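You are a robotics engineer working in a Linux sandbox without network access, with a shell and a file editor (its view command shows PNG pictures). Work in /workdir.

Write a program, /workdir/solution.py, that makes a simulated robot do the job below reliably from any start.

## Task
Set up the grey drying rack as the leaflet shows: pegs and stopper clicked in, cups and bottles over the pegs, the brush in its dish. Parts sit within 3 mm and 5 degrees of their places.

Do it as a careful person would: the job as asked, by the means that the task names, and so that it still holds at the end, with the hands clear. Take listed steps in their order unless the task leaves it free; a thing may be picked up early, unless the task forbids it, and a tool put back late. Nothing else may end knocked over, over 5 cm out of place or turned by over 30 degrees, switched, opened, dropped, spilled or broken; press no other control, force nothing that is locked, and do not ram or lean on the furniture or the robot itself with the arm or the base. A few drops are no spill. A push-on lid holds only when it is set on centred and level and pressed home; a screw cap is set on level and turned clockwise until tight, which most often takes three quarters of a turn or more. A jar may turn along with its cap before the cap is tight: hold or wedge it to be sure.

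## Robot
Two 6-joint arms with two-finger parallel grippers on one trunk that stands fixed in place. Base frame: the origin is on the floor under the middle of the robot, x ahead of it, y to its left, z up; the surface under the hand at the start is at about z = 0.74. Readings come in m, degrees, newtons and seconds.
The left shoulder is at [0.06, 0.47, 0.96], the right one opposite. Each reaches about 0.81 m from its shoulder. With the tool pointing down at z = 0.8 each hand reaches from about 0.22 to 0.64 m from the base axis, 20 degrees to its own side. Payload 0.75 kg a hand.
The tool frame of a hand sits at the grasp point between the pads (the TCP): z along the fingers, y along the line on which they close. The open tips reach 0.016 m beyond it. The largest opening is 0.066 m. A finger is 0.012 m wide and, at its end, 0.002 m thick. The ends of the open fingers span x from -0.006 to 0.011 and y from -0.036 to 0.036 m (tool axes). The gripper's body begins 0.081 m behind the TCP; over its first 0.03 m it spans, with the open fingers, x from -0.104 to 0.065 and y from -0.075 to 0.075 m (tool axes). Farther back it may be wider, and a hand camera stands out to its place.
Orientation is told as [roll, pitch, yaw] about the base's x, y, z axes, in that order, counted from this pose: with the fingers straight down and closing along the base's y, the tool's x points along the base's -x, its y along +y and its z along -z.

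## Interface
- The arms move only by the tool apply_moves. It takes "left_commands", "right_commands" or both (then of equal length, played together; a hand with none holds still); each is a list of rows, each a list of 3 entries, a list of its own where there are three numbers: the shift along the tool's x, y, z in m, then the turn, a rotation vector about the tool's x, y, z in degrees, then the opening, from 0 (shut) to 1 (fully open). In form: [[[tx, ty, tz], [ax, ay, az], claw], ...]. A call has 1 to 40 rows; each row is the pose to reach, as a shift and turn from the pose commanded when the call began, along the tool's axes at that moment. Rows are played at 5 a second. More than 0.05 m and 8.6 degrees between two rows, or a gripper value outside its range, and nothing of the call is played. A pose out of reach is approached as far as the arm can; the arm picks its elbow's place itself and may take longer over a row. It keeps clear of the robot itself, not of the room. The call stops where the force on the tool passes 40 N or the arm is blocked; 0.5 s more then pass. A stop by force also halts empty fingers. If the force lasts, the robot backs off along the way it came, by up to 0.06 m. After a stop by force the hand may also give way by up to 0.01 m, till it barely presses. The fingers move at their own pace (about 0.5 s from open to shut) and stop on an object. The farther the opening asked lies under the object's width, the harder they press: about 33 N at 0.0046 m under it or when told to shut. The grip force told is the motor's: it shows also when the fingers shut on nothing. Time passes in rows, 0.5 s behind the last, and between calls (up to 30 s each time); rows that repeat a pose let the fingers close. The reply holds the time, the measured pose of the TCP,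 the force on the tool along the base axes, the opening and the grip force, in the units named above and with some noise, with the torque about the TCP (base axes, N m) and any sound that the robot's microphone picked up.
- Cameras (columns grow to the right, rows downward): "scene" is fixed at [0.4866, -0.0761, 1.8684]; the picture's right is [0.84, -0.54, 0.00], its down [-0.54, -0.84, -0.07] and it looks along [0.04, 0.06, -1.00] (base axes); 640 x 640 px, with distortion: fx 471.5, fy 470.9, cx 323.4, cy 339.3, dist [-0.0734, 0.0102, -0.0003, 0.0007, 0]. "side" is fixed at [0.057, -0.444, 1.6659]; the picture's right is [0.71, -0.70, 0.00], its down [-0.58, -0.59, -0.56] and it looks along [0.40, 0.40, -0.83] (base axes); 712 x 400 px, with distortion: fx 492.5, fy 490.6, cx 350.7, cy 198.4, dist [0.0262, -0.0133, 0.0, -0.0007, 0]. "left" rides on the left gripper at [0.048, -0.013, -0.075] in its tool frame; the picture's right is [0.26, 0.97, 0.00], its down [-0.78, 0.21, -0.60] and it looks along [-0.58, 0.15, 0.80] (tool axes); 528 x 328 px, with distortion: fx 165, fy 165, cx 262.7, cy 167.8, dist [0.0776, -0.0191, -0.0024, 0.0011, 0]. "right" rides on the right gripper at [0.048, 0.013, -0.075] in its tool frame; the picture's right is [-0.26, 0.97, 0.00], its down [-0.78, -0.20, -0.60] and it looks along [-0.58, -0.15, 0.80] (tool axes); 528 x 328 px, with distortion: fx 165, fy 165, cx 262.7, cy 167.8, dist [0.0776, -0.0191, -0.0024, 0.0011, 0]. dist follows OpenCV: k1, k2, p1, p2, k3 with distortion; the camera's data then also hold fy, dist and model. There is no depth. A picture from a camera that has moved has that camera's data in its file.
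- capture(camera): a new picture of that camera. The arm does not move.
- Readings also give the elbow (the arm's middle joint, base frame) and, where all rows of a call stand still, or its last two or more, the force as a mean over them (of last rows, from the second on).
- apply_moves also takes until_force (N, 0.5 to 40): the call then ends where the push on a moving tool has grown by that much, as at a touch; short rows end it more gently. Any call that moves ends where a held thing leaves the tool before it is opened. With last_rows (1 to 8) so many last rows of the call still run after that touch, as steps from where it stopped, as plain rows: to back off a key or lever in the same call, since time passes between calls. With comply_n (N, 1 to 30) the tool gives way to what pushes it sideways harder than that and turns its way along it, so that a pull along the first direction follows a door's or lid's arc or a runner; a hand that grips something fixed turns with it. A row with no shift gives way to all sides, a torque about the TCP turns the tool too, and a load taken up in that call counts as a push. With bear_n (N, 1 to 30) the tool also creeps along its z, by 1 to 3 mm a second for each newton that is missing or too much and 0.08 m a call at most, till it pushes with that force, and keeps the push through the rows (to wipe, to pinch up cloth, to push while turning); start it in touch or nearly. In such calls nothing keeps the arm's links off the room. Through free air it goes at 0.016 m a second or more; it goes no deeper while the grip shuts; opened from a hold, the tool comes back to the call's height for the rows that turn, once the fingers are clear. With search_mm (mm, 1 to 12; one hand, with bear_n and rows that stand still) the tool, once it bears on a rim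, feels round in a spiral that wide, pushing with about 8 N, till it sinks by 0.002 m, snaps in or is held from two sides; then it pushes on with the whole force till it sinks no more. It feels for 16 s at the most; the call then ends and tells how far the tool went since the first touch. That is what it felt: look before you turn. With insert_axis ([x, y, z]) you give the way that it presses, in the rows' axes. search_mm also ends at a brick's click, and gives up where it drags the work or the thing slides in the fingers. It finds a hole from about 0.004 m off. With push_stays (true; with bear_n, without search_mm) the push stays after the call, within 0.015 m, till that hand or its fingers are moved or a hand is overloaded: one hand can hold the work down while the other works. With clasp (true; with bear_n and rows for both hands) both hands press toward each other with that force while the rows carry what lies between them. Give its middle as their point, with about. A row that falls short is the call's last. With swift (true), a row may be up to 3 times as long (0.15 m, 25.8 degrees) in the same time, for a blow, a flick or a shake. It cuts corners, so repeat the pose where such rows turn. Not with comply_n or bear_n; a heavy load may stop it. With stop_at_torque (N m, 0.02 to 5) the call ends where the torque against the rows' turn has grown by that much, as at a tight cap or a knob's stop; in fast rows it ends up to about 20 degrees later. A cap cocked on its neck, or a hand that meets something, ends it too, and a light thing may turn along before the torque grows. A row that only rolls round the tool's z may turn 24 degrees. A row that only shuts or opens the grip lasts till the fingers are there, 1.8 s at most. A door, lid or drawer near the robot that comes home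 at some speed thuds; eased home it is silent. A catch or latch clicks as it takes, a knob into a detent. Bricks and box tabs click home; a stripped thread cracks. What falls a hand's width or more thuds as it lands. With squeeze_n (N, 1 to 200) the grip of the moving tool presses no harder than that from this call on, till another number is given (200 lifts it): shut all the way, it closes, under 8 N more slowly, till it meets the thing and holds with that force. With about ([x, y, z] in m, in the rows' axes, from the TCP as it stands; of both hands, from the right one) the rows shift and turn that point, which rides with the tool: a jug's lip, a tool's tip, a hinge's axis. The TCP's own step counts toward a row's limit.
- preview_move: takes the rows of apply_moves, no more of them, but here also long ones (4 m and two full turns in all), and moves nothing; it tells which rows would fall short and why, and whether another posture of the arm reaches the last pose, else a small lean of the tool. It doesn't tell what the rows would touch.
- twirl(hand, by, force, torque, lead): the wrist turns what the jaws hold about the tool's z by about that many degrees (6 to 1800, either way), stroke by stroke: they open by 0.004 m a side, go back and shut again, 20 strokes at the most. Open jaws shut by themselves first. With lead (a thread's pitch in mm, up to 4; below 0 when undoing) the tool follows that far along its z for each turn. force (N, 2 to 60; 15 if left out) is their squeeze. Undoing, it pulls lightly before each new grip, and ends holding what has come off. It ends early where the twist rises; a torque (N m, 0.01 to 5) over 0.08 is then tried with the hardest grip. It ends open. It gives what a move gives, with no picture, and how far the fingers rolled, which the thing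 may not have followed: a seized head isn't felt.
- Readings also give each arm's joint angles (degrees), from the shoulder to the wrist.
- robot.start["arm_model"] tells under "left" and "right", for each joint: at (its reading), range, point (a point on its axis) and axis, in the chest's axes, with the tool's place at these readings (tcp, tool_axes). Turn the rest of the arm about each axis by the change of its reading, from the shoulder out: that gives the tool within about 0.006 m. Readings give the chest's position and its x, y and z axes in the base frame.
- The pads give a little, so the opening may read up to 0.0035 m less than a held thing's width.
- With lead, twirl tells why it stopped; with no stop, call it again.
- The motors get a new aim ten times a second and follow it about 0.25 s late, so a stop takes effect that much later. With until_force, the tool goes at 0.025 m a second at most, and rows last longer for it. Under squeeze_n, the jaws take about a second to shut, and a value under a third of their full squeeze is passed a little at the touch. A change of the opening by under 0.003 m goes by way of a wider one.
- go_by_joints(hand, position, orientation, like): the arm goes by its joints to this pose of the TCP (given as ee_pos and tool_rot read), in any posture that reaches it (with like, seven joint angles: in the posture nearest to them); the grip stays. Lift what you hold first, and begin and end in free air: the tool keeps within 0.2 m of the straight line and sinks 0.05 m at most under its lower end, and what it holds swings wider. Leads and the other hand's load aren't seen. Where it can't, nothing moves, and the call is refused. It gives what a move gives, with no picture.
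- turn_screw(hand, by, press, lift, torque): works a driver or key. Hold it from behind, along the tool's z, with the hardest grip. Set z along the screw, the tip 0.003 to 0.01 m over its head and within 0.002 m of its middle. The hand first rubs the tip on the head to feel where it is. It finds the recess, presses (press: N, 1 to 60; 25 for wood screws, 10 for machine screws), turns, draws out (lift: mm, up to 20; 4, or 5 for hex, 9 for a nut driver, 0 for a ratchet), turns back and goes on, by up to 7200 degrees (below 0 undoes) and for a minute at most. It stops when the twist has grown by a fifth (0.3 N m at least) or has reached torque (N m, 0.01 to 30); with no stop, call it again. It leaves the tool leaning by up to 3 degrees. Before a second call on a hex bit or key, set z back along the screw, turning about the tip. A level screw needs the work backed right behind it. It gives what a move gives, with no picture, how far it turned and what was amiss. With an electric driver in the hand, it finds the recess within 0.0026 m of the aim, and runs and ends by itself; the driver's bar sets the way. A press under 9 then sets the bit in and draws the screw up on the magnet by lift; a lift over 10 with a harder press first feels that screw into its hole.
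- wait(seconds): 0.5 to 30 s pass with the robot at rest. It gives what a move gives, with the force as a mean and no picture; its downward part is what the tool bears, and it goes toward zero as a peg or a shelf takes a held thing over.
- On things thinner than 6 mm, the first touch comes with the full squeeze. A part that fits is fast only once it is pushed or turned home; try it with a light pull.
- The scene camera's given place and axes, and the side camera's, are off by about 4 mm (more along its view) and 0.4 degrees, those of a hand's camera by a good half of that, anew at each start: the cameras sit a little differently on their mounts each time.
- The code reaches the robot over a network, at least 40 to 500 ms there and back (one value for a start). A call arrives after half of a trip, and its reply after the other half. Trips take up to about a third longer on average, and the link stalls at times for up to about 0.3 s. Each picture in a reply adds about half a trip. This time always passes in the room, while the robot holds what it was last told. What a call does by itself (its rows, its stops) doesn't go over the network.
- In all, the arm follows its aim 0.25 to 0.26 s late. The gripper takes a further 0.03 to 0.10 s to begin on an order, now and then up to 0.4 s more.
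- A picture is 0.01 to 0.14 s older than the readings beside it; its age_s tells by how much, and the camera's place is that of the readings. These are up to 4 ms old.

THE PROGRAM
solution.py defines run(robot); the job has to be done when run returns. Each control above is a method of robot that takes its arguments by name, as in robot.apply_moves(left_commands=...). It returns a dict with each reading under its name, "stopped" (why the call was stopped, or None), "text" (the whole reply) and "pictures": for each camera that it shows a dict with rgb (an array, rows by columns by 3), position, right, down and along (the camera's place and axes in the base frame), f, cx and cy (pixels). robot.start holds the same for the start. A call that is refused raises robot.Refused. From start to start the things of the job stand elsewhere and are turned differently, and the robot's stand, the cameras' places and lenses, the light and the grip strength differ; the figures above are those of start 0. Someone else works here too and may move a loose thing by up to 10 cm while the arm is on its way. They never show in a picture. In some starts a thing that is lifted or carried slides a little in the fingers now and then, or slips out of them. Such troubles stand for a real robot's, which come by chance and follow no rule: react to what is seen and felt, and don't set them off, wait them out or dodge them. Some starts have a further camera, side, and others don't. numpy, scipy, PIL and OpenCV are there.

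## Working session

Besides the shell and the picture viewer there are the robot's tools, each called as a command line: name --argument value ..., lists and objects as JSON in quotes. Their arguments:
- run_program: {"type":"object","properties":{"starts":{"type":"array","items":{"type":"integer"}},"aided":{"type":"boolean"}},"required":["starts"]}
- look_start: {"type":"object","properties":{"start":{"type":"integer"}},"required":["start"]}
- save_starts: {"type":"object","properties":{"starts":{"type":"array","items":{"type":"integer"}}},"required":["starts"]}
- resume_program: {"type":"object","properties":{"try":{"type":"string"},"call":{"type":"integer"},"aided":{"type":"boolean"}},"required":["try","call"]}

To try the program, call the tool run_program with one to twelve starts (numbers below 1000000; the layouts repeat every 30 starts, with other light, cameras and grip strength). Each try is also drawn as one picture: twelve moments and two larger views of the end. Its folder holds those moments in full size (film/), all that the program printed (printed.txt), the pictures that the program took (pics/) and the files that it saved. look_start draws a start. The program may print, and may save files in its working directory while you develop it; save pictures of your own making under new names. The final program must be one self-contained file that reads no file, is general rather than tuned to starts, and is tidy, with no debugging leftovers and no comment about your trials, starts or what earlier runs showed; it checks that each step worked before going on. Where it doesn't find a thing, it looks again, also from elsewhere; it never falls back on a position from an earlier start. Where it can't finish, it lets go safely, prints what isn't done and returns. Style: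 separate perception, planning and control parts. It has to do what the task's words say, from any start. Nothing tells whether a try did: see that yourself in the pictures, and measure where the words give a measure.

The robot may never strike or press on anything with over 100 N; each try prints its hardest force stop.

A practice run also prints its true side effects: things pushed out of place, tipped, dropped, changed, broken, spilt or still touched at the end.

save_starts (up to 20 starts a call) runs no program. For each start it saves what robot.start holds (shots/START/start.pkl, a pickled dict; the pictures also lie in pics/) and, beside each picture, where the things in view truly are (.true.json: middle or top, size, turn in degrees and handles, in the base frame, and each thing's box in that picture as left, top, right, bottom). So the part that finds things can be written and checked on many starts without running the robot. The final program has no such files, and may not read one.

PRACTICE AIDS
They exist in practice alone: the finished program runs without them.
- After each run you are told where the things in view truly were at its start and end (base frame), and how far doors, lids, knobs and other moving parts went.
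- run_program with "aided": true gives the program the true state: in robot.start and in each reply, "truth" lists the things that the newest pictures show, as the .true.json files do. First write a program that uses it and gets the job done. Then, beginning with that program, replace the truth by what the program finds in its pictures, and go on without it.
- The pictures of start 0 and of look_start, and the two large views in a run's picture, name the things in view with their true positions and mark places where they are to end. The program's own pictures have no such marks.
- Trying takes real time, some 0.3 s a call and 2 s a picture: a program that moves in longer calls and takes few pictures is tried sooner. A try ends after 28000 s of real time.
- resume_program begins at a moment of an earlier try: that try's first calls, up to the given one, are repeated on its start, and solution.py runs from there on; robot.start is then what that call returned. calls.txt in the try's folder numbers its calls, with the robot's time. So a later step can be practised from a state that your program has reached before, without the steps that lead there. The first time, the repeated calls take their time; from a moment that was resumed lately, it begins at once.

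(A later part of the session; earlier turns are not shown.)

```bash
cd /workdir; cat src/22_things.py src/23_scene.py src/25_calib.py src/27_world.py
```

```text
def finger_sides(gap):
    return [(np.array([1, sign, 1]), np.array([0, sign * gap / 2, 0])) for sign in (-1, 1)]


def blind_fingers(view, tool, gap):
    """Mark the part of a hand's picture that its own fingers hide."""
    for flip, shift in finger_sides(gap):
        for hull in FINGER_HULLS:
            view.fill(view.blind, tool.apply(hull * flip + shift), 1)
    view.blind = cv2.dilate(view.blind, np.ones((5, 5), np.uint8))


def finger_marks(view, pose, gap):
    """Marks on the straight edges of the wide open fingers."""
    points, normals = [], []
    eye = pose.inverse().apply(view.pose.p)
    for flip, shift in finger_sides(gap):
        corners = FINGER_EDGE * flip + shift
        for a, b, share in zip(corners, corners[1:], (np.linspace(0.1, 0.95, 20), np.linspace(0.3, 0.7, 3),
                                                      np.linspace(0.08, 0.8, 20))):
            normal = unit(np.cross(b - a, a - eye))
            normal *= np.sign(normal @ ((a + b) - (corners[0] + corners[3])))
            points.append(a + share[:, None] * (b - a))
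            normals.append(np.tile(normal, (len(share), 1)))
    return [Marks(view, pose, np.vstack(points), np.vstack(normals), [DARK])]


def on_rack(xy, z=0.0):
    return Pose([xy[0], xy[1], z])


def rack_marks(view, pose, fixed, cover=None, ribs=True):
    """Marks of the rack; fixed lists the (shape, pose on the rack) of all that stands on it."""
    placed = sorted(((shape, pose @ seat, seat) for shape, seat in fixed),
                    key=lambda item: np.linalg.norm((item[1].p - view.pose.p)[:2]))
    cover = np.zeros_like(view.blind) if cover is None else cover.copy()
    groups = []
    for shape, place, seat in placed:
        if view.depth(place.p) > 0.03 and view.inside(view.project(place.p), -40):
            if shape in LANDMARKS:
                groups.append(solid_marks(view, shape, pose, cover, seat))
                groups[-1].weight = LANDMARKS[shape]
            cover |= cover_of(view, [(shape, place)])
    eye = pose.inverse().apply(view.pose.p)
    points, normals = [], []
    for across in (0, 1):
        for sign in (-1, 1):
            run = np.arange(-RACK_HALF[1 - across] + 0.015, RACK_HALF[1 - across] - 0.014, 0.008)
            side = np.zeros((len(run), 3))
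            side[:, across], side[:, 1 - across] = sign * RACK_HALF[across], run
            side[:, 2] = -RACK_FLOOR if sign * eye[across] > RACK_HALF[across] else RACK_RIM
            points.append(side)
            normals.append(np.tile(sign * np.eye(3)[across], (len(run), 1)))
    lines = [Marks(view, pose, np.vstack(points), np.vstack(normals), [(-0.6, -0.4, 0.3)], weight=0.3)]
    if ribs:
        x, y = np.meshgrid(np.linspace(-0.105, 0.105, 22), RIB_PITCH * np.arange(-12, 13))
        points = np.c_[x.ravel(), y.ravel(), np.zeros(x.size)]
        marks = Marks(view, pose, points, np.tile([0.0, 1.0, 0.0], (len(points), 1)), [BRIGHT], line=RIB_WIDTH)
        beside = view.project(pose.apply(marks.points + [0, RIB_PITCH, 0])) - marks.pixels
        lines.append(marks.keep(np.sum(beside * marks.across, 1) > 6))
    return groups + [marks.keep(view.lookup(cover, marks.pixels) == 0) for marks in lines]


def fit_solid(view, shape, guess, spread, search, cover=None, shifts=((0.0, 0.0, 0.0),)):
    """The best fit of a turned solid, begun from some shifts of a guess."""
    return max((fit_pose(view, lambda pose: [solid_marks(view, shape, pose, cover)], guess.shifted(shift), spread, search)
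                for shift in shifts), key=lambda fit: fit.support)


def bright_spots(view, largest):
    """Pixels of small bright things, up to largest pixels across, on a dark ground."""
    grey = cv2.GaussianBlur(view.rgb.min(2), (0, 0), 0.8)
    ground = cv2.morphologyEx(grey, cv2.MORPH_OPEN, np.ones((largest, largest), np.uint8))
    mask = (grey > 1.35 * ground + 12) & (view.blind == 0)
    count, _, stats, centres = cv2.connectedComponentsWithStats(mask.astype(np.uint8))
    w, h, area = stats[1:, 2], stats[1:, 3], stats[1:, 4]
    return centres[1:][(area >= 4) & (area > 0.5 * w * h) & (np.maximum(w, h) < 2.3 * np.minimum(w, h))]


def aim_at_studs(view, studs):
    """The turn of a roughly known camera that lays the given studs on bright spots; None if none does."""
    spots = bright_spots(view, 25)
    if len(spots) < 4:
        return None
    seen, wanted = view.rays(spots), unit(studs - view.pose.p)
    pairs = np.argwhere(wanted @ seen.T > np.cos(np.radians(12)))
    best, best_score = None, 3.5
    for index, (i, a) in enumerate(pairs):
        for j, b in pairs[:index]:
            if i != j and a != b and abs(angle_between(wanted[i], wanted[j]) - angle_between(seen[a], seen[b])) < 2.5:
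                turn = Rotation.align_vectors(wanted[[i, j]], seen[[a, b]])[0]
                miss = np.linalg.norm(wanted[:, None] - turn.apply(seen), axis=2)
                score = np.exp(-(miss.min(1) / 0.035) ** 2).sum() - (turn.magnitude() / 0.2) ** 2
                if score > best_score:
                    near = miss.min(1) < 0.06
                    best, best_score = (studs[near], spots[miss.argmin(1)[near]]), score
    if best is None:
        return None
    spread = np.r_[0.02, 0.02, 0.01, 0.1, 0.1, 0.1]
    step = least_squares(lambda s: np.r_[(view.project(best[0], view.pose.nudged(s * spread)) - best[1]).ravel(), s],
                         np.zeros(6), loss="soft_l1").x
    return view.pose.nudged(step * spread)
MAP_STEP = 0.003
MAP = np.stack(np.meshgrid(np.arange(0.08, 0.86, MAP_STEP), np.arange(-0.7, 0.7, MAP_STEP), indexing="ij"), -1)


def blob_map(view, shape, z):
    """For each place of the map, how much the picture shows the middle of this kind of thing at height z."""
    if shape.colour is None:
        grey = cv2.GaussianBlur(view.rgb.min(2), (0, 0), 0.7)
        ground = cv2.morphologyEx(grey, cv2.MORPH_OPEN, np.ones((9, 9), np.uint8))
        likeness = np.clip((grey - ground) / (ground + 10) - 0.1, 0, 0.8) * 2
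    else:
        likeness = view.likeness(shape.colour)
    points = np.dstack([MAP, np.full(MAP.shape[:2], z)])
    pixels = view.project(points)
    plan = view.lookup(likeness * (view.blind == 0), pixels) * (view.inside(pixels) & (view.depth(points) > 0.05))
    size = max(shape.radius, 0.2 * shape.height) / MAP_STEP
    return cv2.GaussianBlur(plan, (0, 0), 0.55 * size) - cv2.GaussianBlur(plan, (0, 0), 1.3 * size)


def agreement(view, shape, pose, cover=None):
    """By how much a thing's colour fills its silhouette more than the surroundings, and the share in sight."""
    body = np.zeros_like(view.blind)
    draw_solid(view, body, shape, pose, 1)
    clear = view.blind == 0 if cover is None else (view.blind == 0) & (cover == 0)
    width = 2 * int(2 + np.sqrt(body.sum()) / 12) + 1
    near = cv2.dilate(body, np.ones((3, 3), np.uint8))
    inner, outer = (body > 0) & clear, (cv2.dilate(near, np.ones((width, width), np.uint8)) > near) & clear
    if inner.sum() < 12 or outer.sum() < 6:
        return 0.0, 0.0
    likeness = view.likeness(shape.colour)
    return float(likeness[inner].mean() - likeness[outer].mean()), float(inner.sum() / body.sum())


def fit_loose(view, shape, guess, doubt, search, cover=None):
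    """Fit a loose thing whose place is known to within doubt; one that stands upright is kept so."""
    height = 0.0005 if view.depth(guess.p) > 0.4 else 0.002
    return fit_solid(view, shape, guess, [doubt, doubt, height] + [0.1 if guess.lean > 1 else 1e-4] * 3, search, cover)


def rating_of(view, shape, fit, cover):
    """Above zero where both the colour and the outline bear a fit out."""
    filled, in_sight = agreement(view, shape, fit.pose, cover)
    if in_sight < 0.5 or filled < 0.25 or fit.support < 0.4:
        return -1.0
    return filled + fit.support - (1.2 if shape.colour is PALE else 0.9)


def behind_leaflet(view, point):
    """Whether the leaflet, whose drawings look like the parts, stands between the camera and a point."""
    near, far = (p[0] - LEAFLET_FOOT - LEAFLET_SLOPE * (p[2] - TABLE_Z) for p in (view.pose.p, point))
    y = view.pose.p[1] + (point[1] - view.pose.p[1]) * near / (near - far)
    return far > -0.02 and abs(y) < LEAFLET_HALF + 0.015


def candidates(view, shape, z, cover):
    """Places on the table where the middle of this kind of thing may be at height z, the likeliest first."""
    score = blob_map(view, shape, z) * np.all((MAP > TABLE[0]) & (MAP < TABLE[1]), -1)
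    peaks = (score == cv2.dilate(score, np.ones((7, 7), np.uint8))) & (score > 0.06)
    places = MAP[peaks][np.argsort(-score[peaks])]
    return [xy for xy in places if not view.lookup(cover, view.project([*xy, z])) and not behind_leaflet(view, [*xy, z])][:24]


def find_standing(view, shape, cover, ground_at):
    """Upright things of one kind, as (rating, pose) pairs."""
    fits = [fit_loose(view, shape, Pose([*xy, ground_at(xy)]), 0.02, 9, cover)
            for xy in candidates(view, shape, TRAY_Z + shape.height / 2, cover)]
    return [(rating_of(view, shape, fit, cover), fit.pose) for fit in fits]


def laid_on_colour(view, shape, pose, evidence, reach):
    """Shift a pose level, by up to reach, to where its silhouette takes in most evidence: (sum, pose)."""
    body, middle = np.zeros_like(view.blind), middle_of(shape, pose)
    draw_solid(view, body, shape, pose, 1)
    x, y, w, h = cv2.boundingRect(body)
    if not w:
        return -np.inf, pose
    n = int(min(reach * view.focal[0] / max(view.depth(middle), 0.05), 70)) + 1
    around = cv2.copyMakeBorder(evidence, n, n, n, n, cv2.BORDER_CONSTANT)[y:y + h + 2 * n, x:x + w + 2 * n]
    _, total, _, corner = cv2.minMaxLoc(cv2.matchTemplate(around, body[y:y + h, x:x + w].astype(np.float32), cv2.TM_CCORR))
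    return total, pose.shifted(view.on_plane(view.project(middle) + corner - n, middle[2])[0] - middle)


def find_fallen(view, shape, xy, cover, ground_at):
    """A thing near a place, in whatever attitude it has come to rest: (rating, pose)."""
    evidence = np.where((view.blind > 0) | (cover > 0), -0.1, view.likeness(shape.colour) - 0.5).astype(np.float32)
    attitudes = ([(0, 0), (180, 0)] + [(lean, towards) for lean in (15, 35, 60) for towards in range(0, 360, 30)]
                 + [(shape.lying_lean, towards) for towards in range(0, 360, 15)])
    rated = []
    for lean, towards in attitudes:
        total, place = 0.0, xy
        for reach in (0.025 + 0.35 * shape.height, 0.008):
            pose = resting(shape, np.array([*place, ground_at(place)]), lean, towards)
            total, pose = laid_on_colour(view, shape, pose, evidence, reach)
            place = middle_of(shape, pose)[:2]
        rated.append((total, pose))
    guesses = [pose for _, pose in rated[:1] + sorted(rated[1:], key=lambda item: -item[0])[:7]]
    fits = [fit_loose(view, shape, fit_loose(view, shape, pose, 0.01, 3, cover).pose, 0.01, 0, cover) for pose in guesses]
    usual = lambda lean: 0.15 if lean < 1 else 0.05 if abs(lean - shape.lying_lean) < 8 else 0.0
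    rating, pose = max(((rating_of(view, shape, fit, cover) + usual(fit.pose.lean), fit.pose) for fit in fits),
                       key=lambda item: item[0])
    return rating - usual(pose.lean), untwisted(pose)


def find_rack(view, fixed):
    """The rack's pose in the scene picture, from the pattern of what stands on it; None if it is not there."""
    fixed = [(shape, seat) for shape, seat in fixed if shape in LANDMARKS]
    maps = {shape: np.tanh(cv2.dilate(blob_map(view, shape, TABLE_Z + RACK_FLOOR + 0.6 * shape.height), None) / 0.4)
            for shape in {shape for shape, _ in fixed}}
    best, place = 0.0, None
    for yaw in np.arange(-36, 37, 2.0):
        total = sum(np.roll(maps[shape], -np.rint((rot_z(yaw) @ seat.p)[:2] / MAP_STEP).astype(int), (0, 1))
                    for shape, seat in fixed)
        total[(np.abs(MAP[..., 0] - 0.46) > 0.2) | (np.abs(MAP[..., 1]) > 0.2)] = 0
        index = np.unravel_index(total.argmax(), total.shape)
        if total[index] > best:
            best, place = total[index], Pose([*MAP[index], TABLE_Z + RACK_FLOOR], rot_z(yaw))
    return place if best > 0.3 * len(fixed) else None


def lying_flat(rack):
    return Pose([*rack.p[:2], TABLE_Z + RACK_FLOOR], rot_z(rack.yaw))


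def fit_rack(view, guess, fixed, doubt, search, cover=None, ribs=True):
    """Fit the rack, lying flat, whose place is known to within doubt."""
    guess, spread = lying_flat(guess), [doubt, doubt, 0.001, 0.003, 0.003, 6 * doubt]
    fit = fit_pose(view, lambda pose: rack_marks(view, pose, fixed, cover, False), guess, spread, search, (4, 3))
    return fit_pose(view, lambda pose: rack_marks(view, pose, fixed, cover, ribs), guess, spread, 0, (3, 2, 2), fit.pose)


def grey_balance(view, rack):
    """The gains that give the bare rack's floor its true colour."""
    x, y = np.meshgrid(np.linspace(-0.11, 0.11, 30), np.linspace(-0.15, 0.15, 40))
    pixels = view.project(rack.apply(np.stack([x, y, np.zeros_like(x)], -1)))
    return RACK_GREY / np.median(view.sample(pixels)[view.inside(pixels) & (view.lookup(view.blind, pixels) == 0)], 0)


def blind_arm(view, chain, q):
    """Mark what an arm hides from a fixed camera."""
    ball = np.vstack([circle(0.05, z, 8) for z in (-0.03, 0.03)])
    tool, joints = chain.forward(q)[0], chain.joint_places(q)
    for a, b in ((joints[1], joints[2]), (joints[2], joints[4]), (joints[4], tool.p - 0.1 * tool.axis)):
        view.fill(view.blind, np.vstack([a + ball, b + ball]), 1)
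    for low, high in HAND_BOXES + [((-0.025, -0.06, -0.08), (0.025, 0.06, 0.016))]:
        view.fill(view.blind, tool.apply(box_corners(np.array(low) - 0.012, np.array(high) + 0.012)), 1)
class Calibration:
    """Where an arm's tool and camera truly are, given what its motors read.

    The unknowns are the joints' zeros, their give under the arm's weight, the place of the
    base and the turn of the camera on its mount. Each sighting of a known body refines them."""

    SPREAD = np.r_[np.radians([1.5, 1.0, 1.0, 2.5, 2.5, 2.5]), 0.02, 0.04, 0.1, 0.1,
                   0.010, 0.010, 0.002, np.radians([0.3, 0.3, 0.3])]
    PLAY = np.r_[0.0006, 0.0006, 0.0006, np.radians([0.15, 0.15, 0.15])]

    def __init__(self, chain, mount):
        self.chain, self.stated_mount, self.mount = chain, mount, mount
        self.values = np.zeros(len(self.SPREAD))
        self.sightings = []

    @property
    def base(self):
        return self.values[10:13]

    def afresh(self):
        """A calibration that knows only where the camera is mounted."""
        fresh = Calibration(self.chain, self.stated_mount)
        fresh.mount = self.mount
        return fresh

    def _load(self, q):
        tool, J = self.chain.forward(q)
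        return J.T @ np.r_[-UP, np.cross(-0.1 * tool.axis, -UP)]

    def _solve(self, q, load):
        """True tool pose, true camera pose, and the Jacobian of the joints."""
        give = np.r_[0, self.values[6:10], 0] * load
        tool, J = self.chain.forward(q + self.values[:6] + give)
        tool = tool.shifted(self.base)
        return tool, (tool @ self.mount) @ Pose(R=rot(self.values[13:])), J

    def tool(self, q):
        return self._solve(q, self._load(q))[0]

    def camera(self, q):
        return self._solve(q, self._load(q))[1]

    def joints_for(self, goal, seed):
        """The readings at which the tool is truly at goal."""
        q = self.chain.inverse(goal.shifted(-self.base), seed) - self.values[:6]
        return q - np.r_[0, self.values[6:10], 0] * self._load(q)

    def learn(self, q, camera, fit, truth, doubt):
        """Take in a fit, made from the given camera pose, of a body that is within doubt of truth."""
        blur = np.diag(np.asarray(doubt, float) ** 2)
        lever = fit.pose.p - camera.p
        carry = np.block([[np.eye(3), np.cross(lever, np.eye(3))], [np.zeros((3, 3)), np.eye(3)]])
        blur += carry @ np.diag(self.PLAY ** 2) @ carry.T
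        weight = fit.information @ np.linalg.inv(np.eye(6) + blur @ fit.information)
        self.sightings.append((q, self._load(q), camera.inverse() @ fit.pose, truth, weight))
        for _ in range(2):
            normal = np.diag(self.SPREAD ** -2.0)
            pull = -normal @ self.values
            for q, load, seen, truth, weight in self.sightings:
                tool, camera, J = self._solve(q, load)
                body = camera @ seen
                J = np.vstack([J[:3] + np.cross(J[3:].T, body.p - tool.p).T, J[3:]])
                turn = np.vstack([np.cross(camera.R.T, body.p - camera.p).T, camera.R])
                A = np.c_[J, (J * load)[:, 1:5], np.eye(6)[:, :3], turn]
                miss = body.step_to(truth)
                damping = 1 / (1 + (miss @ weight @ miss / 40) ** 2) if len(self.sightings) > 3 else 1.0
                normal += damping * A.T @ weight @ A
                pull += damping * A.T @ weight @ miss
            self.values += np.linalg.solve(normal, pull)
class Thing:
    """A loose part, where it was last seen."""

    def __init__(self, shape, pose):
        self.shape, self.pose = shape, pose

    @property
    def fallen(self):
        return self.pose.lean > 1

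    @property
    def middle(self):
        return middle_of(self.shape, self.pose)


class World:
    """What is known of the table: the rack, what is on it, and the parts still loose."""

    def __init__(self):
        self.rack = None
        self.fitted = []
        self.loose = []
        self.vacated = []       # parts as they stood before they were taken
        self.dismissed = []     # what seemed to be a part, but was not there at a closer look

    def on_rack(self):
        """The (shape, pose on the rack) of all that can be seen standing on it."""
        layers = [(STUD, on_rack(xy)) for xy in STUDS] + [(DRAIN, on_rack(DRAIN_AT)), (RING, on_rack(RING_AT))] + self.fitted
        return [(shape, seat) for k, (shape, seat) in enumerate(layers)
                if not any(np.linalg.norm((seat.p - other.p)[:2]) < 0.01 and above.radius > shape.radius
                           for above, other in layers[k + 1:])]

    def place_of(self, seat):
        """The pose of an upright part on a seat of the rack."""
        return Pose(self.rack.apply(seat.p))

    def loose_things(self, but=None):
        return [(thing.shape, thing.pose) for thing in self.loose if thing is not but]

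    def obstacles(self, but=None):
        return [(shape, self.place_of(seat)) for shape, seat in self.on_rack()] + self.loose_things(but)

    def over_rack(self, points, margin=0.0):
        local = (np.asarray(points)[..., :2] - self.rack.p[:2]) @ self.rack.R[:2, :2]
        return np.all(np.abs(local) < RACK_HALF + margin, -1)

    def ground_at(self, points):
        """The height of the rack's floor, a tray or the table under some points."""
        points = np.asarray(points)
        on_tray = (points[..., 0] > 0.39) & (np.abs(points[..., 1]) > 0.19)
        return np.where(self.over_rack(points), TABLE_Z + RACK_FLOOR, np.where(on_tray, TRAY_Z, TABLE_Z))

    def steps_left(self):
        return [(shape, Pose(place)) for shape, place in LEAFLET
                if not any(shape is other and np.linalg.norm(place - seat.p) < 0.02 for other, seat in self.fitted)]

    def loose_of(self, shape):
        """The loose parts of a kind; of these only the ones on the rack or fallen, if there are any."""
        things = sorted((thing for thing in self.loose if thing.shape is shape), key=lambda thing: thing.pose.p[0])
        return [thing for thing in things if self.over_rack(thing.middle) or thing.fallen][:1] or things

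    def fit(self, thing, seat):
        self.loose.remove(thing)
        self.fitted.append((thing.shape, seat))

    def unfit(self, shape, seat):
        """Count a fitted part as loose again."""
        self.fitted = [item for item in self.fitted if item[1] is not seat]
        self.loose.append(Thing(shape, self.place_of(seat)))

    def vacate(self, thing):
        """A part has been taken up; where it stood upright on the table there is now a known free spot."""
        self.loose.remove(thing)
        if not thing.fallen and not self.over_rack(thing.pose.p):
            self.vacated.append(thing)

    def dismiss(self, thing):
        self.loose.remove(thing)
        self.dismissed.append(thing)

    def survey(self, view, adding=False):
        """Find the loose parts afresh in a picture, keeping those that it cannot show, or only add to them."""
        missing = [shape for shape, _ in self.steps_left()]
        covers = {shape: cover_of(view, [(other, self.place_of(seat)) for other, seat in self.fitted
                                         if other.colour == shape.colour or other not in (SHORT_PEG, TALL_PEG, DISH)], 1)
                  for shape in missing}
        kept = [(100.0 if adding else 0.1, thing) for thing in self.loose if thing.shape in covers
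                and (adding or agreement(view, thing.shape, thing.pose, covers[thing.shape])[1] < 0.7)]
        self.loose = []
        self._admit(missing, kept + [(rating, Thing(shape, pose)) for shape, cover in covers.items()
                                     for rating, pose in find_standing(view, shape, cover, self.ground_at)])
        for shape in dict.fromkeys(missing):
            cover = covers[shape] | cover_of(view, self.loose_things(), 1)
            found = [find_fallen(view, shape, xy, cover, self.ground_at)
                     for xy in candidates(view, shape, TRAY_Z + shape.radius, cover)[:4]]
            self._admit(missing, [(rating, Thing(shape, pose)) for rating, pose in found])

    def _admit(self, missing, found):
        """Of some (rating, thing) pairs take in the best, as far as such parts are missing and have room."""
        for rating, thing in sorted(found, key=lambda item: -item[0] * item[1].shape.radius ** 2):
            apart = lambda other: np.linalg.norm((thing.middle - other.middle)[:2])
            if (rating > 0 and thing.shape in missing
                    and all(apart(other) > 0.01 for other in self.dismissed if other.shape is thing.shape)
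                    and all(apart(other) > (0.01 if thing.fallen else thing.shape.radius + other.shape.radius - 0.008)
                            for other in self.loose)):
                missing.remove(thing.shape)
                self.loose.append(thing)
```

```bash
cd /workdir; cat src/45_skills.py
```

```text
# ----------------------------------------------------------------------------
# Skills: single actions, each guided and checked by the cameras
# ----------------------------------------------------------------------------

class Trouble(Exception):
    """A step has not worked."""


class Load:
    """A part in a hand; grip is its pose in the tool's frame."""

    def __init__(self, plan, shape, grip):
        self.plan, self.arm, self.shape, self.grip = plan, plan.arm, shape, grip

    @property
    def pose(self):
        return self.arm.pose @ self.grip

    def tool_for(self, target):
        """The tool's pose that brings the part to a target pose."""
        R = target.R @ tool_axes(self.plan.put_azimuth, self.plan.tilt)
        R = rot_between(R @ self.grip.axis, target.axis) @ R
        return Pose(target.p - R @ self.grip.p, R)

    def is_held(self):
        return self.arm.gap > 0.5 * self.plan.shape.grip_width

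    def points(self):
        return np.vstack([hand_points(self.arm.gap), self.grip.apply(solid_points(self.shape))])


class Skills:
    def __init__(self, rig, world):
        self.rig, self.world = rig, world
        self.load = None

    # --- moving about

    @staticmethod
    def rest_pose(arm):
        return Pose([0.25, 0.42 * arm.sign, 0.98], tool_axes(0, 0))

    def move(self, arm, *waypoints, speed=FAST):
        stopped = self.rig.move(arm, *waypoints, speed=speed)
        if stopped:
            raise Trouble(f"the {arm.side} arm {stopped}")

    def travel(self, arm, goal):
        """Go to a pose over all that stands in the way, the other arm having made room."""
        for other in self.rig.arms:
            if other is not arm:
                self.park(other)
        self.cross(arm, goal)

    def cross(self, arm, goal):
        points = self.load.points() if self.load and self.load.arm is arm else hand_points(arm.gap)
        self.move(arm, *plan_route(arm, goal, points, TABLE_Z + 0.035, self.world.obstacles()))

    def park(self, arm):
        if np.linalg.norm(arm.pose.p - self.rest_pose(arm).p) > 0.04:
            self.cross(arm, self.rest_pose(arm))

    def open(self, arm):
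        if arm.opening < 1:
            self.rig.set_gap(arm, FULL_GAP)

    # --- calibration

    def find_fingers(self, arm):
        """Measure where the camera sits on the hand, from the open fingers against the bare table."""
        self.open(arm)
        for y in (0.3, 0.2, 0.4):
            self.travel(arm, Pose([0.27, y * arm.sign, 0.9], tool_axes(0, -10)))
            view = View(self.rig.picture(arm.side), arm.calibration.stated_mount)
            fit = fit_pose(view, lambda pose: finger_marks(view, pose, arm.gap), Pose(), [0.003] * 3 + [1e-5] * 3, 8, (5, 3, 2))
            note("fingers", mm(fit.pose.p), fit.support)  # DEV
            if fit.good(0.6):
                arm.calibration.mount = arm.calibration.stated_mount.shifted(-fit.pose.p)
                return

    def calibrate(self, arm):
        """Look at the bare rack from several sides, to learn where the arm truly is."""
        world, balances = self.world, []
        calibration = arm.calibration = arm.calibration.afresh()
        for x, y, z, azimuth, tilt in ((-0.12, 0.06, 0.88, 0, 0), (-0.09, 0.10, 0.86, -40, 5), (-0.14, 0.05, 0.84, 0, 30),
                                       (-0.06, 0.05, 0.86, -45, 35), (-0.20, -0.04, 0.83, -30, 25),
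                                       (-0.07, 0.13, 0.85, -70, 20), (-0.22, 0.12, 0.82, -20, 20),
                                       (-0.04, 0.03, 0.81, -45, 45)):
            goal = Pose([world.rack.p[0] + x, y * arm.sign, z], tool_axes(azimuth * arm.sign, tilt))
            self.travel(arm, within_reach(arm, goal))
            view = self.rig.hand_view(arm)
            if len(calibration.sightings) < 3:
                view.pose = aim_at_studs(view, world.rack.apply(np.c_[STUDS, np.full(len(STUDS), 0.007)])) or view.pose
            spread = [0.005] * 3 + [0.02] * 3
            fit = fit_pose(view, lambda pose: rack_marks(view, pose, world.on_rack(), ribs=False), world.rack, spread, 6, (4, 3))
            fit = fit_pose(view, lambda pose: rack_marks(view, pose, world.on_rack()), world.rack, spread, 0, (3, 2, 2), fit.pose)
            note("cal", arm.side, pstr(world.rack.step_to(fit.pose)), "%.2f" % fit.support, fit.count)  # DEV
            if fit.good(0.6, 80):
                calibration.learn(arm.q, view.pose, fit, world.rack, np.zeros(6))
                balances.append(grey_balance(view, fit.pose))
        self.park(arm)
        before = world.rack
        self.locate_rack()
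        if np.linalg.norm(world.rack.p - before.p) > 0.003 or len(balances) < 5:
            raise Trouble(f"the {arm.side} hand's camera cannot make out the rack")
        world.rack = before
        self.rig.gains[arm.side] = np.median(balances, 0)

    def centre_on_arms(self):
        """What both calibrations put down to the arms' bases is the scene camera's error: move it there."""
        shift = np.mean([arm.calibration.base for arm in self.rig.arms], 0) * [1, 1, 0]
        for arm in self.rig.arms:
            arm.calibration.base[:] -= shift
        self.rig.scene_shift -= shift
        self.world.rack = self.world.rack.shifted(-shift)

    # --- looking

    def locate_rack(self):
        """Find the rack afresh in a scene picture, which is handed back."""
        world, view = self.world, self.rig.scene_view()
        fits = [fit_rack(view, guess, world.on_rack(), 0.01, 3, ribs=False)
                for guess in (world.rack, find_rack(view, world.on_rack())) if guess]
        fit = max(fits, key=lambda fit: fit.support, default=Fit(None))
        note("rack located", [(mm(fit.pose.p), round(fit.pose.yaw, 1), round(fit.support, 2)) for fit in fits])  # DEV
        if not fit.good(0.5):
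            raise Trouble("the rack cannot be made out")
        world.rack = lying_flat(fit.pose)
        return view

    def look_for(self, shape):
        """The loose parts of a kind; if none is seen, it looks again with the hands away, then from the hands."""
        rig, world = self.rig, self.world
        world.survey(rig.scene_view())
        if not world.loose_of(shape):
            for arm in rig.arms:
                self.park(arm)
            world.survey(rig.scene_view())
        for arm in rig.arms:
            for x, y, azimuth, tilt in ((0.24, 0.36, 0, -10), (0.52, 0.36, 0, 10), (0.26, 0.1, -60, 0), (0.45, 0.13, -30, 15)):
                if not world.loose_of(shape):
                    self.travel(arm, within_reach(arm, Pose([x, y * arm.sign, 0.96], tool_axes(azimuth * arm.sign, tilt))))
                    world.survey(rig.hand_view(arm), adding=True)
        if not world.loose_of(shape):
            world.dismissed.clear()
            raise Trouble(f"the {shape.name} is not in sight")
        return world.loose_of(shape)

    def sight_rack(self, view, doubt, hiding=()):
        """Refine the rack's place from a hand's picture if it shows enough of it, some things hiding a part."""
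        world = self.world
        cover = cover_of(view, world.loose_things() + list(hiding), 3)
        if sum(map(len, rack_marks(view, world.rack, world.on_rack(), cover))) < 60:
            note("rack out of sight")  # DEV
            return
        fit = fit_rack(view, world.rack, world.on_rack(), doubt, int(4 + 600 * doubt), cover)
        note("rack seen", pstr(lying_flat(world.rack).step_to(fit.pose)), "%.2f" % fit.support, fit.count)  # DEV
        shot("rack", view, rack_marks(view, fit.pose, world.on_rack(), cover))  # DEV
        if not fit.good(0.5, 25):
            raise Trouble("the rack is not where it was")
        world.rack = fit.pose

    def recognise(self, arm, thing, doubtful=False):
        """Find a loose thing near its supposed place in a hand's picture, however it lies; tell whether it is there."""
        world, shape, view = self.world, thing.shape, self.rig.hand_view(arm)
        cover = cover_before(view, thing.pose, world.obstacles(thing))
        fit = fit_loose(view, shape, thing.pose, 0.01, 14, cover)
        note("take", shape.name, pstr(thing.pose.step_to(fit.pose)), "%.2f" % fit.support, fit.count)  # DEV
        if doubtful or not fit.good(0.75, 20):
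            hidden = cover | cover_of(view, [item for item in world.obstacles(thing) if item[0].colour == shape.colour])
            rating, pose = find_fallen(view, shape, thing.middle[:2], hidden, world.ground_at)
            other = fit_loose(view, shape, pose, 0.003, 0, cover)
            note("or", mm(pose.p), "lean %.0f to %.0f" % (pose.lean, heading(pose.axis)), "rating %.2f support %.2f" % (rating, other.support))  # DEV
            if rating > 0 and other.support > fit.support + (0.0 if doubtful else 0.15):
                fit = other
        shot("take", view, [solid_marks(view, shape, fit.pose, cover)])  # DEV
        if fit.good(0.45, 20):
            thing.pose = untwisted(fit.pose)
        return fit.good(0.45, 20)

    def examine(self, thing, looks):
        """Find out from close by how a thing lies, by two of some (arm, tool pose) looks."""
        seen = 0
        for arm, look in looks:
            self.open(arm)
            self.travel(arm, look)
            seen += self.recognise(arm, thing, doubtful=True)
            if seen == 2:
                break
        if not seen:
            self.world.dismiss(thing)
            raise Trouble(f"the {thing.shape.name} is not where it seemed to be")

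    def follow(self, arm, thing, doubt, search):
        """Refine a loose thing's pose from a hand's picture; tell by how much its place has changed."""
        view, shape, before = self.rig.hand_view(arm), thing.shape, thing.middle
        cover = cover_before(view, thing.pose, self.world.obstacles(thing))
        fit = fit_loose(view, shape, thing.pose, doubt, search, cover)
        note("take", shape.name, pstr(thing.pose.step_to(fit.pose)), "%.2f" % fit.support, fit.count)  # DEV
        shot("take", view, [solid_marks(view, shape, fit.pose, cover)])  # DEV
        if not fit.good(0.45, 20):
            raise Trouble(f"the {shape.name} is not where it was")
        thing.pose = Pose(fit.pose.p, rot_between(thing.pose.axis, fit.pose.axis) @ thing.pose.R)
        return np.linalg.norm(thing.middle - before)

    def sight_load(self):
        """Measure how the held part sits in the fingers, where it may have slid; the picture is handed back."""
        load = self.load
        arm, shape = load.arm, load.shape
        if not load.is_held():
            raise Trouble(f"the {shape.name} is not in the hand")
        view, tool = self.rig.hand_view(arm), arm.pose
        guess = load.pose
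        cover = cover_before(view, guess, [item for item in self.world.obstacles() if item[0] in (DISH, RING)])
        fit = fit_solid(view, shape, guess, [0.0015, 0.0015, 0.002] + [0.02] * 3, 4, cover)
        if not fit.good(0.8, 20):
            slides = [tool.R @ [x, 0, z] for x in (0, -0.006, 0.006) for z in (0, -0.005, 0.005, 0.011)]
            slid = fit_solid(view, shape, guess, [0.003] * 3 + [0.08] * 3, 6, cover, slides)
            fit = slid if slid.support > fit.support + 0.12 else fit
        note("held", pstr(guess.step_to(fit.pose)), "%.2f" % fit.support, fit.count, "gap", mm(arm.gap))  # DEV
        shot("held", view, [solid_marks(view, shape, fit.pose, cover)])  # DEV
        if fit.good(0.45, 20):
            load.grip = tool.inverse() @ fit.pose
        return view

    def inspect(self, thing, plan):
        """Measure a part that stands on the rack, from where a plan would grip it; give its fit on the rack."""
        world, arm, shape = self.world, plan.arm, thing.shape
        post = backed_off(grasp_pose(shape, Pose(thing.pose.p), plan.put_azimuth, plan.tilt), stand_off(shape, plan.tilt))
        if np.linalg.norm(arm.pose.step_to(post) * [1, 1, 1, 0.1, 0.1, 0.1]) > 0.02:
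            self.travel(arm, post)
        view, seat = self.rig.hand_view(arm), world.rack.inverse() @ thing.pose
        self.sight_rack(view, 0.003, [(shape, thing.pose.raised(0.003))])
        place = world.place_of(seat)
        cover = cover_before(view, place, world.obstacles(thing))
        fit = fit_solid(view, shape, place, [0.003, 0.003, 0.0003] + [1e-4] * 3, 6, cover)
        askew = fit_solid(view, shape, place, [0.003] * 3 + [0.06, 0.06, 1e-4], 8, cover, np.outer([0, 0.004, 0.008], UP))
        note("inspect", shape.name, pstr(place.step_to(fit.pose)), "%.2f" % fit.support, "| free", pstr(place.step_to(askew.pose)), "%.2f" % askew.support)  # DEV
        if askew.support > fit.support + 0.15:
            fit = askew
        shot("result", view, [solid_marks(view, shape, fit.pose, cover)])  # DEV
        if not fit.good(0.4, 20):
            raise Trouble(f"the {shape.name} is not on its place")
        thing.pose = untwisted(fit.pose)
        return world.rack.inverse() @ fit.pose

    # --- taking and putting

    def take(self, thing, plan):
        """Grip a loose thing; tell whether it has, or has found it lying otherwise than the plan supposed."""
        rig, arm, shape, supposed = self.rig, plan.arm, plan.shape, thing.pose
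        back = stand_off(shape, plan.tilt)

        def grasp():
            return grasp_pose(shape, thing.pose, plan.take_azimuth, plan.tilt)

        self.open(arm)
        self.travel(arm, backed_off(grasp(), back))
        if not self.recognise(arm, thing):
            self.world.dismiss(thing)
            raise Trouble(f"the {shape.name} is not where it was")
        shift = np.linalg.norm(thing.pose.p - supposed.p)
        if shift > 0.02 or angle_between(thing.pose.axis, supposed.axis) > (15 if supposed.lean > 1 else 1):
            return False
        thing.pose.R = rot_between(supposed.axis, thing.pose.axis) @ supposed.R
        if shift > 0.006:
            self.move(arm, backed_off(grasp(), back), speed=STEADY)
            self.follow(arm, thing, 0.005, 8)
        gap = opening_for(shape, supposed.lean > 1)
        if gap < FULL_GAP:
            rig.set_gap(arm, gap)
        rig.settle(arm, backed_off(grasp(), back), max((gap - shape.grip_width) / 8, 0.0015), 0.005)
        self.move(arm, backed_off(grasp(), 0.002), speed=SLOW)
        if self.follow(arm, thing, 0.002, 5) > 0.005:
            raise Trouble(f"the {shape.name} has moved")
        rig.settle(arm, grasp(), 0.0014, 0.002, 3)
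        note("at grasp", pstr(grasp().step_to(arm.pose)))  # DEV
        rig.set_gap(arm, 0.0)
        note("gap", mm(arm.gap), "expected", mm(shape.grip_width), pstr(grasp().step_to(arm.pose)))  # DEV
        if not -0.006 < arm.gap - shape.grip_width < 0.004:
            raise Trouble(f"the fingers have not closed on the {shape.name}")
        grip = arm.pose.inverse() @ thing.pose
        grip.p[1] -= (grip.p + shape.grip_height * grip.axis)[1]
        self.world.vacate(thing)
        self.load = Load(plan, thing.shape, grip)
        return True

    def lift_clear(self):
        """Lift the held part off the table, or clear of what it may stand over on the rack."""
        load = self.load
        rise = TRAY_Z + 0.02 - load.pose.apply(solid_points(load.shape))[:, 2].min()
        if self.world.over_rack(load.pose.p):
            rise += WAY_IN[load.shape][0]
        if rise > 0:
            self.move(load.arm, within_reach(load.arm, load.arm.pose.raised(rise)), speed=STEADY)
        fault(self, "lifted")  # DEV

    def aim_at(self, seat, doubt):
        """Measure the held part against the rack; give the tool's pose that puts it on its seat."""
        load = self.load
        self.sight_rack(self.sight_load(), doubt, [(load.shape, load.pose)])
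        return load.tool_for(self.world.place_of(seat))

    def bring_over(self, seat):
        """Carry the held part over its seat and lower it until it is nearly there."""
        load = self.load
        arm, (lift, near) = load.arm, WAY_IN[load.shape]
        self.travel(arm, load.tool_for(self.world.place_of(seat)).raised(lift + HOVER))
        fault(self, "over")  # DEV
        goal = self.aim_at(seat, 0.004)
        self.move(arm, Pose([*goal.p[:2], arm.pose.p[2]], goal.R), goal.raised(near), speed=2 * SLOW)

    def set_down(self, goal, across=0.0007, highest=0.005):
        """Lower the held part until the tool is at goal, let go and draw back; the part is handed back."""
        load, arm, shape = self.load, self.load.arm, self.load.shape
        self.rig.settle(arm, goal.raised(0.0012), across, 0.0015, 6)
        note("set down", pstr(goal.step_to(arm.pose)), force(arm))  # DEV
        if not load.is_held():
            raise Trouble(f"the {shape.name} is not in the hand")
        if arm.pose.p[2] > goal.p[2] + highest:
            raise Trouble(f"the {shape.name} does not go down")
        self.open(arm)
        note("released", pstr(goal.step_to(arm.pose)))  # DEV
        pose = untwisted(goal @ load.grip)
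        if pose.lean < shape.tipping_lean:
            pose = Pose(pose.p - shape.depth_under(0, pose.lean) * UP)
        thing, self.load = Thing(shape, pose), None
        self.world.loose.append(thing)
        self.move(arm, backed_off(arm.pose, stand_off(load.plan.shape, load.plan.tilt)), speed=2 * SLOW)
        return thing

    def put_on_table(self):
        """Carry the held part to its plan's target and set it down there; the part is handed back."""
        load = self.load
        self.lift_clear()
        self.travel(load.arm, load.tool_for(load.plan.target).raised(HOVER + 0.008))
        self.sight_load()
        return self.set_down(load.tool_for(load.plan.target), 0.004, HOVER)

    def start_in(self, seat, offset):
        """Push a held part that clicks in a little way onto its seat and let go; None if it does not go on."""
        rig, load = self.rig, self.load
        arm, started = load.arm, CLICK[load.shape][0]
        goal = self.aim_at(seat, 0.002).shifted(offset)
        rig.settle(arm, goal.raised(WAY_IN[load.shape][1]), 0.001, 0.003)
        for depth in (0.0025, 0.0055, 0.0085):
            rig.bear_down(arm, goal.raised(started - depth), goal.p[2] + started)
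            note("started", pstr(goal.step_to(arm.pose)), force(arm))  # DEV
            if not load.is_held():
                raise Trouble(f"the {load.shape.name} is not in the hand")
            if arm.pose.p[2] < goal.p[2] + started:
                rig.set_gap(arm, load.shape.grip_width + 0.009)
                thing, self.load = Thing(load.shape, self.world.place_of(seat)), None
                self.world.loose.append(thing)
                return thing
        self.move(arm, goal.raised(WAY_IN[load.shape][1] + 0.003), speed=SLOW)
        return None

    def press_home(self, shape, place, plan, offset):
        """Press a started part in with the fingertips, on its flange or its top; give how high they stopped."""
        rig, arm, (started, ledge, gap) = self.rig, plan.arm, CLICK[shape]
        R = tool_axes(plan.put_azimuth, plan.tilt)
        home = Pose(place.p + offset + ledge * UP - R @ TIP_CORNER, R)
        if arm.opening == 1:
            rig.set_gap(arm, shape.grip_width + 0.009)
        rig.settle(arm, home.raised(started + 0.005), 0.002, 0.003)
        rig.set_gap(arm, gap)
        bias = np.zeros(3)
        for depth in (-0.003, 0.002, 0.007, 0.011, 0.015, 0.019, 0.023):
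            stopped = rig.bear_down(arm, home.raised(-depth).shifted(bias), min(arm.pose.p[2], home.p[2] + 0.007))
            miss = home.step_to(arm.pose)
            note("press", mm(depth), mm(bias), pstr(miss), force(arm), mm(arm.gap))  # DEV
            if stopped or rig.clicked or np.hypot(*miss[:2]) > 0.005 or miss[2] < -0.003:
                break
            bias[:2] -= 0.5 * miss[:2]
        rig.move(arm, home.raised(0.008), speed=2 * SLOW)
        self.open(arm)
        grasp = grasp_pose(shape, place, plan.put_azimuth, plan.tilt)
        self.move(arm, backed_off(grasp, stand_off(shape, plan.tilt)), speed=STEADY)
        return miss[2]

    # --- sliding the rack

    def draw_rack(self, goal):
        """Pinch the middle of the front rim and draw the rack to goal."""
        rig, world, arm = self.rig, self.world, self.rig.left

        def pinch(rack):
            R = tool_axes(rack.yaw - 90, 10)
            return Pose(rack.apply([0.002 - RACK_HALF[0], 0, 0.0015]) - R @ TIP_MIDDLE, R)

        rig.set_gap(arm, 0.02)
        self.travel(arm, pinch(world.rack).raised(0.025))
        self.sight_rack(rig.hand_view(arm), 0.004)
        rig.settle(arm, pinch(world.rack).raised(0.009), 0.003, 0.003)
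        rig.settle(arm, pinch(world.rack), 0.003, 0.001)
        rig.set_gap(arm, 0.0)
        note("pinched", pstr(pinch(world.rack).step_to(arm.pose)), force(arm), mm(arm.gap))  # DEV
        lead = np.zeros(3)
        for _ in range(5):
            if arm.gap < 0.002:
                break
            rig.move(arm, pinch(goal).shifted(lead), speed=0.05, free=False)
            miss = (arm.pose.p - pinch(goal).p) * [1, 1, 0]
            note("draw", pstr(pinch(goal).step_to(arm.pose)), force(arm), mm(arm.gap))  # DEV
            if np.linalg.norm(miss) < 0.005:
                break
            lead = np.clip(lead - 0.9 * miss, -0.06, 0.06)
        rig.move(arm, arm.pose, speed=SLOW, free=False)
        rig.set_gap(arm, 0.014)
        self.move(arm, arm.pose.raised(0.04), speed=STEADY)
        self.open(arm)
        self.park(arm)
        self.locate_rack()
```

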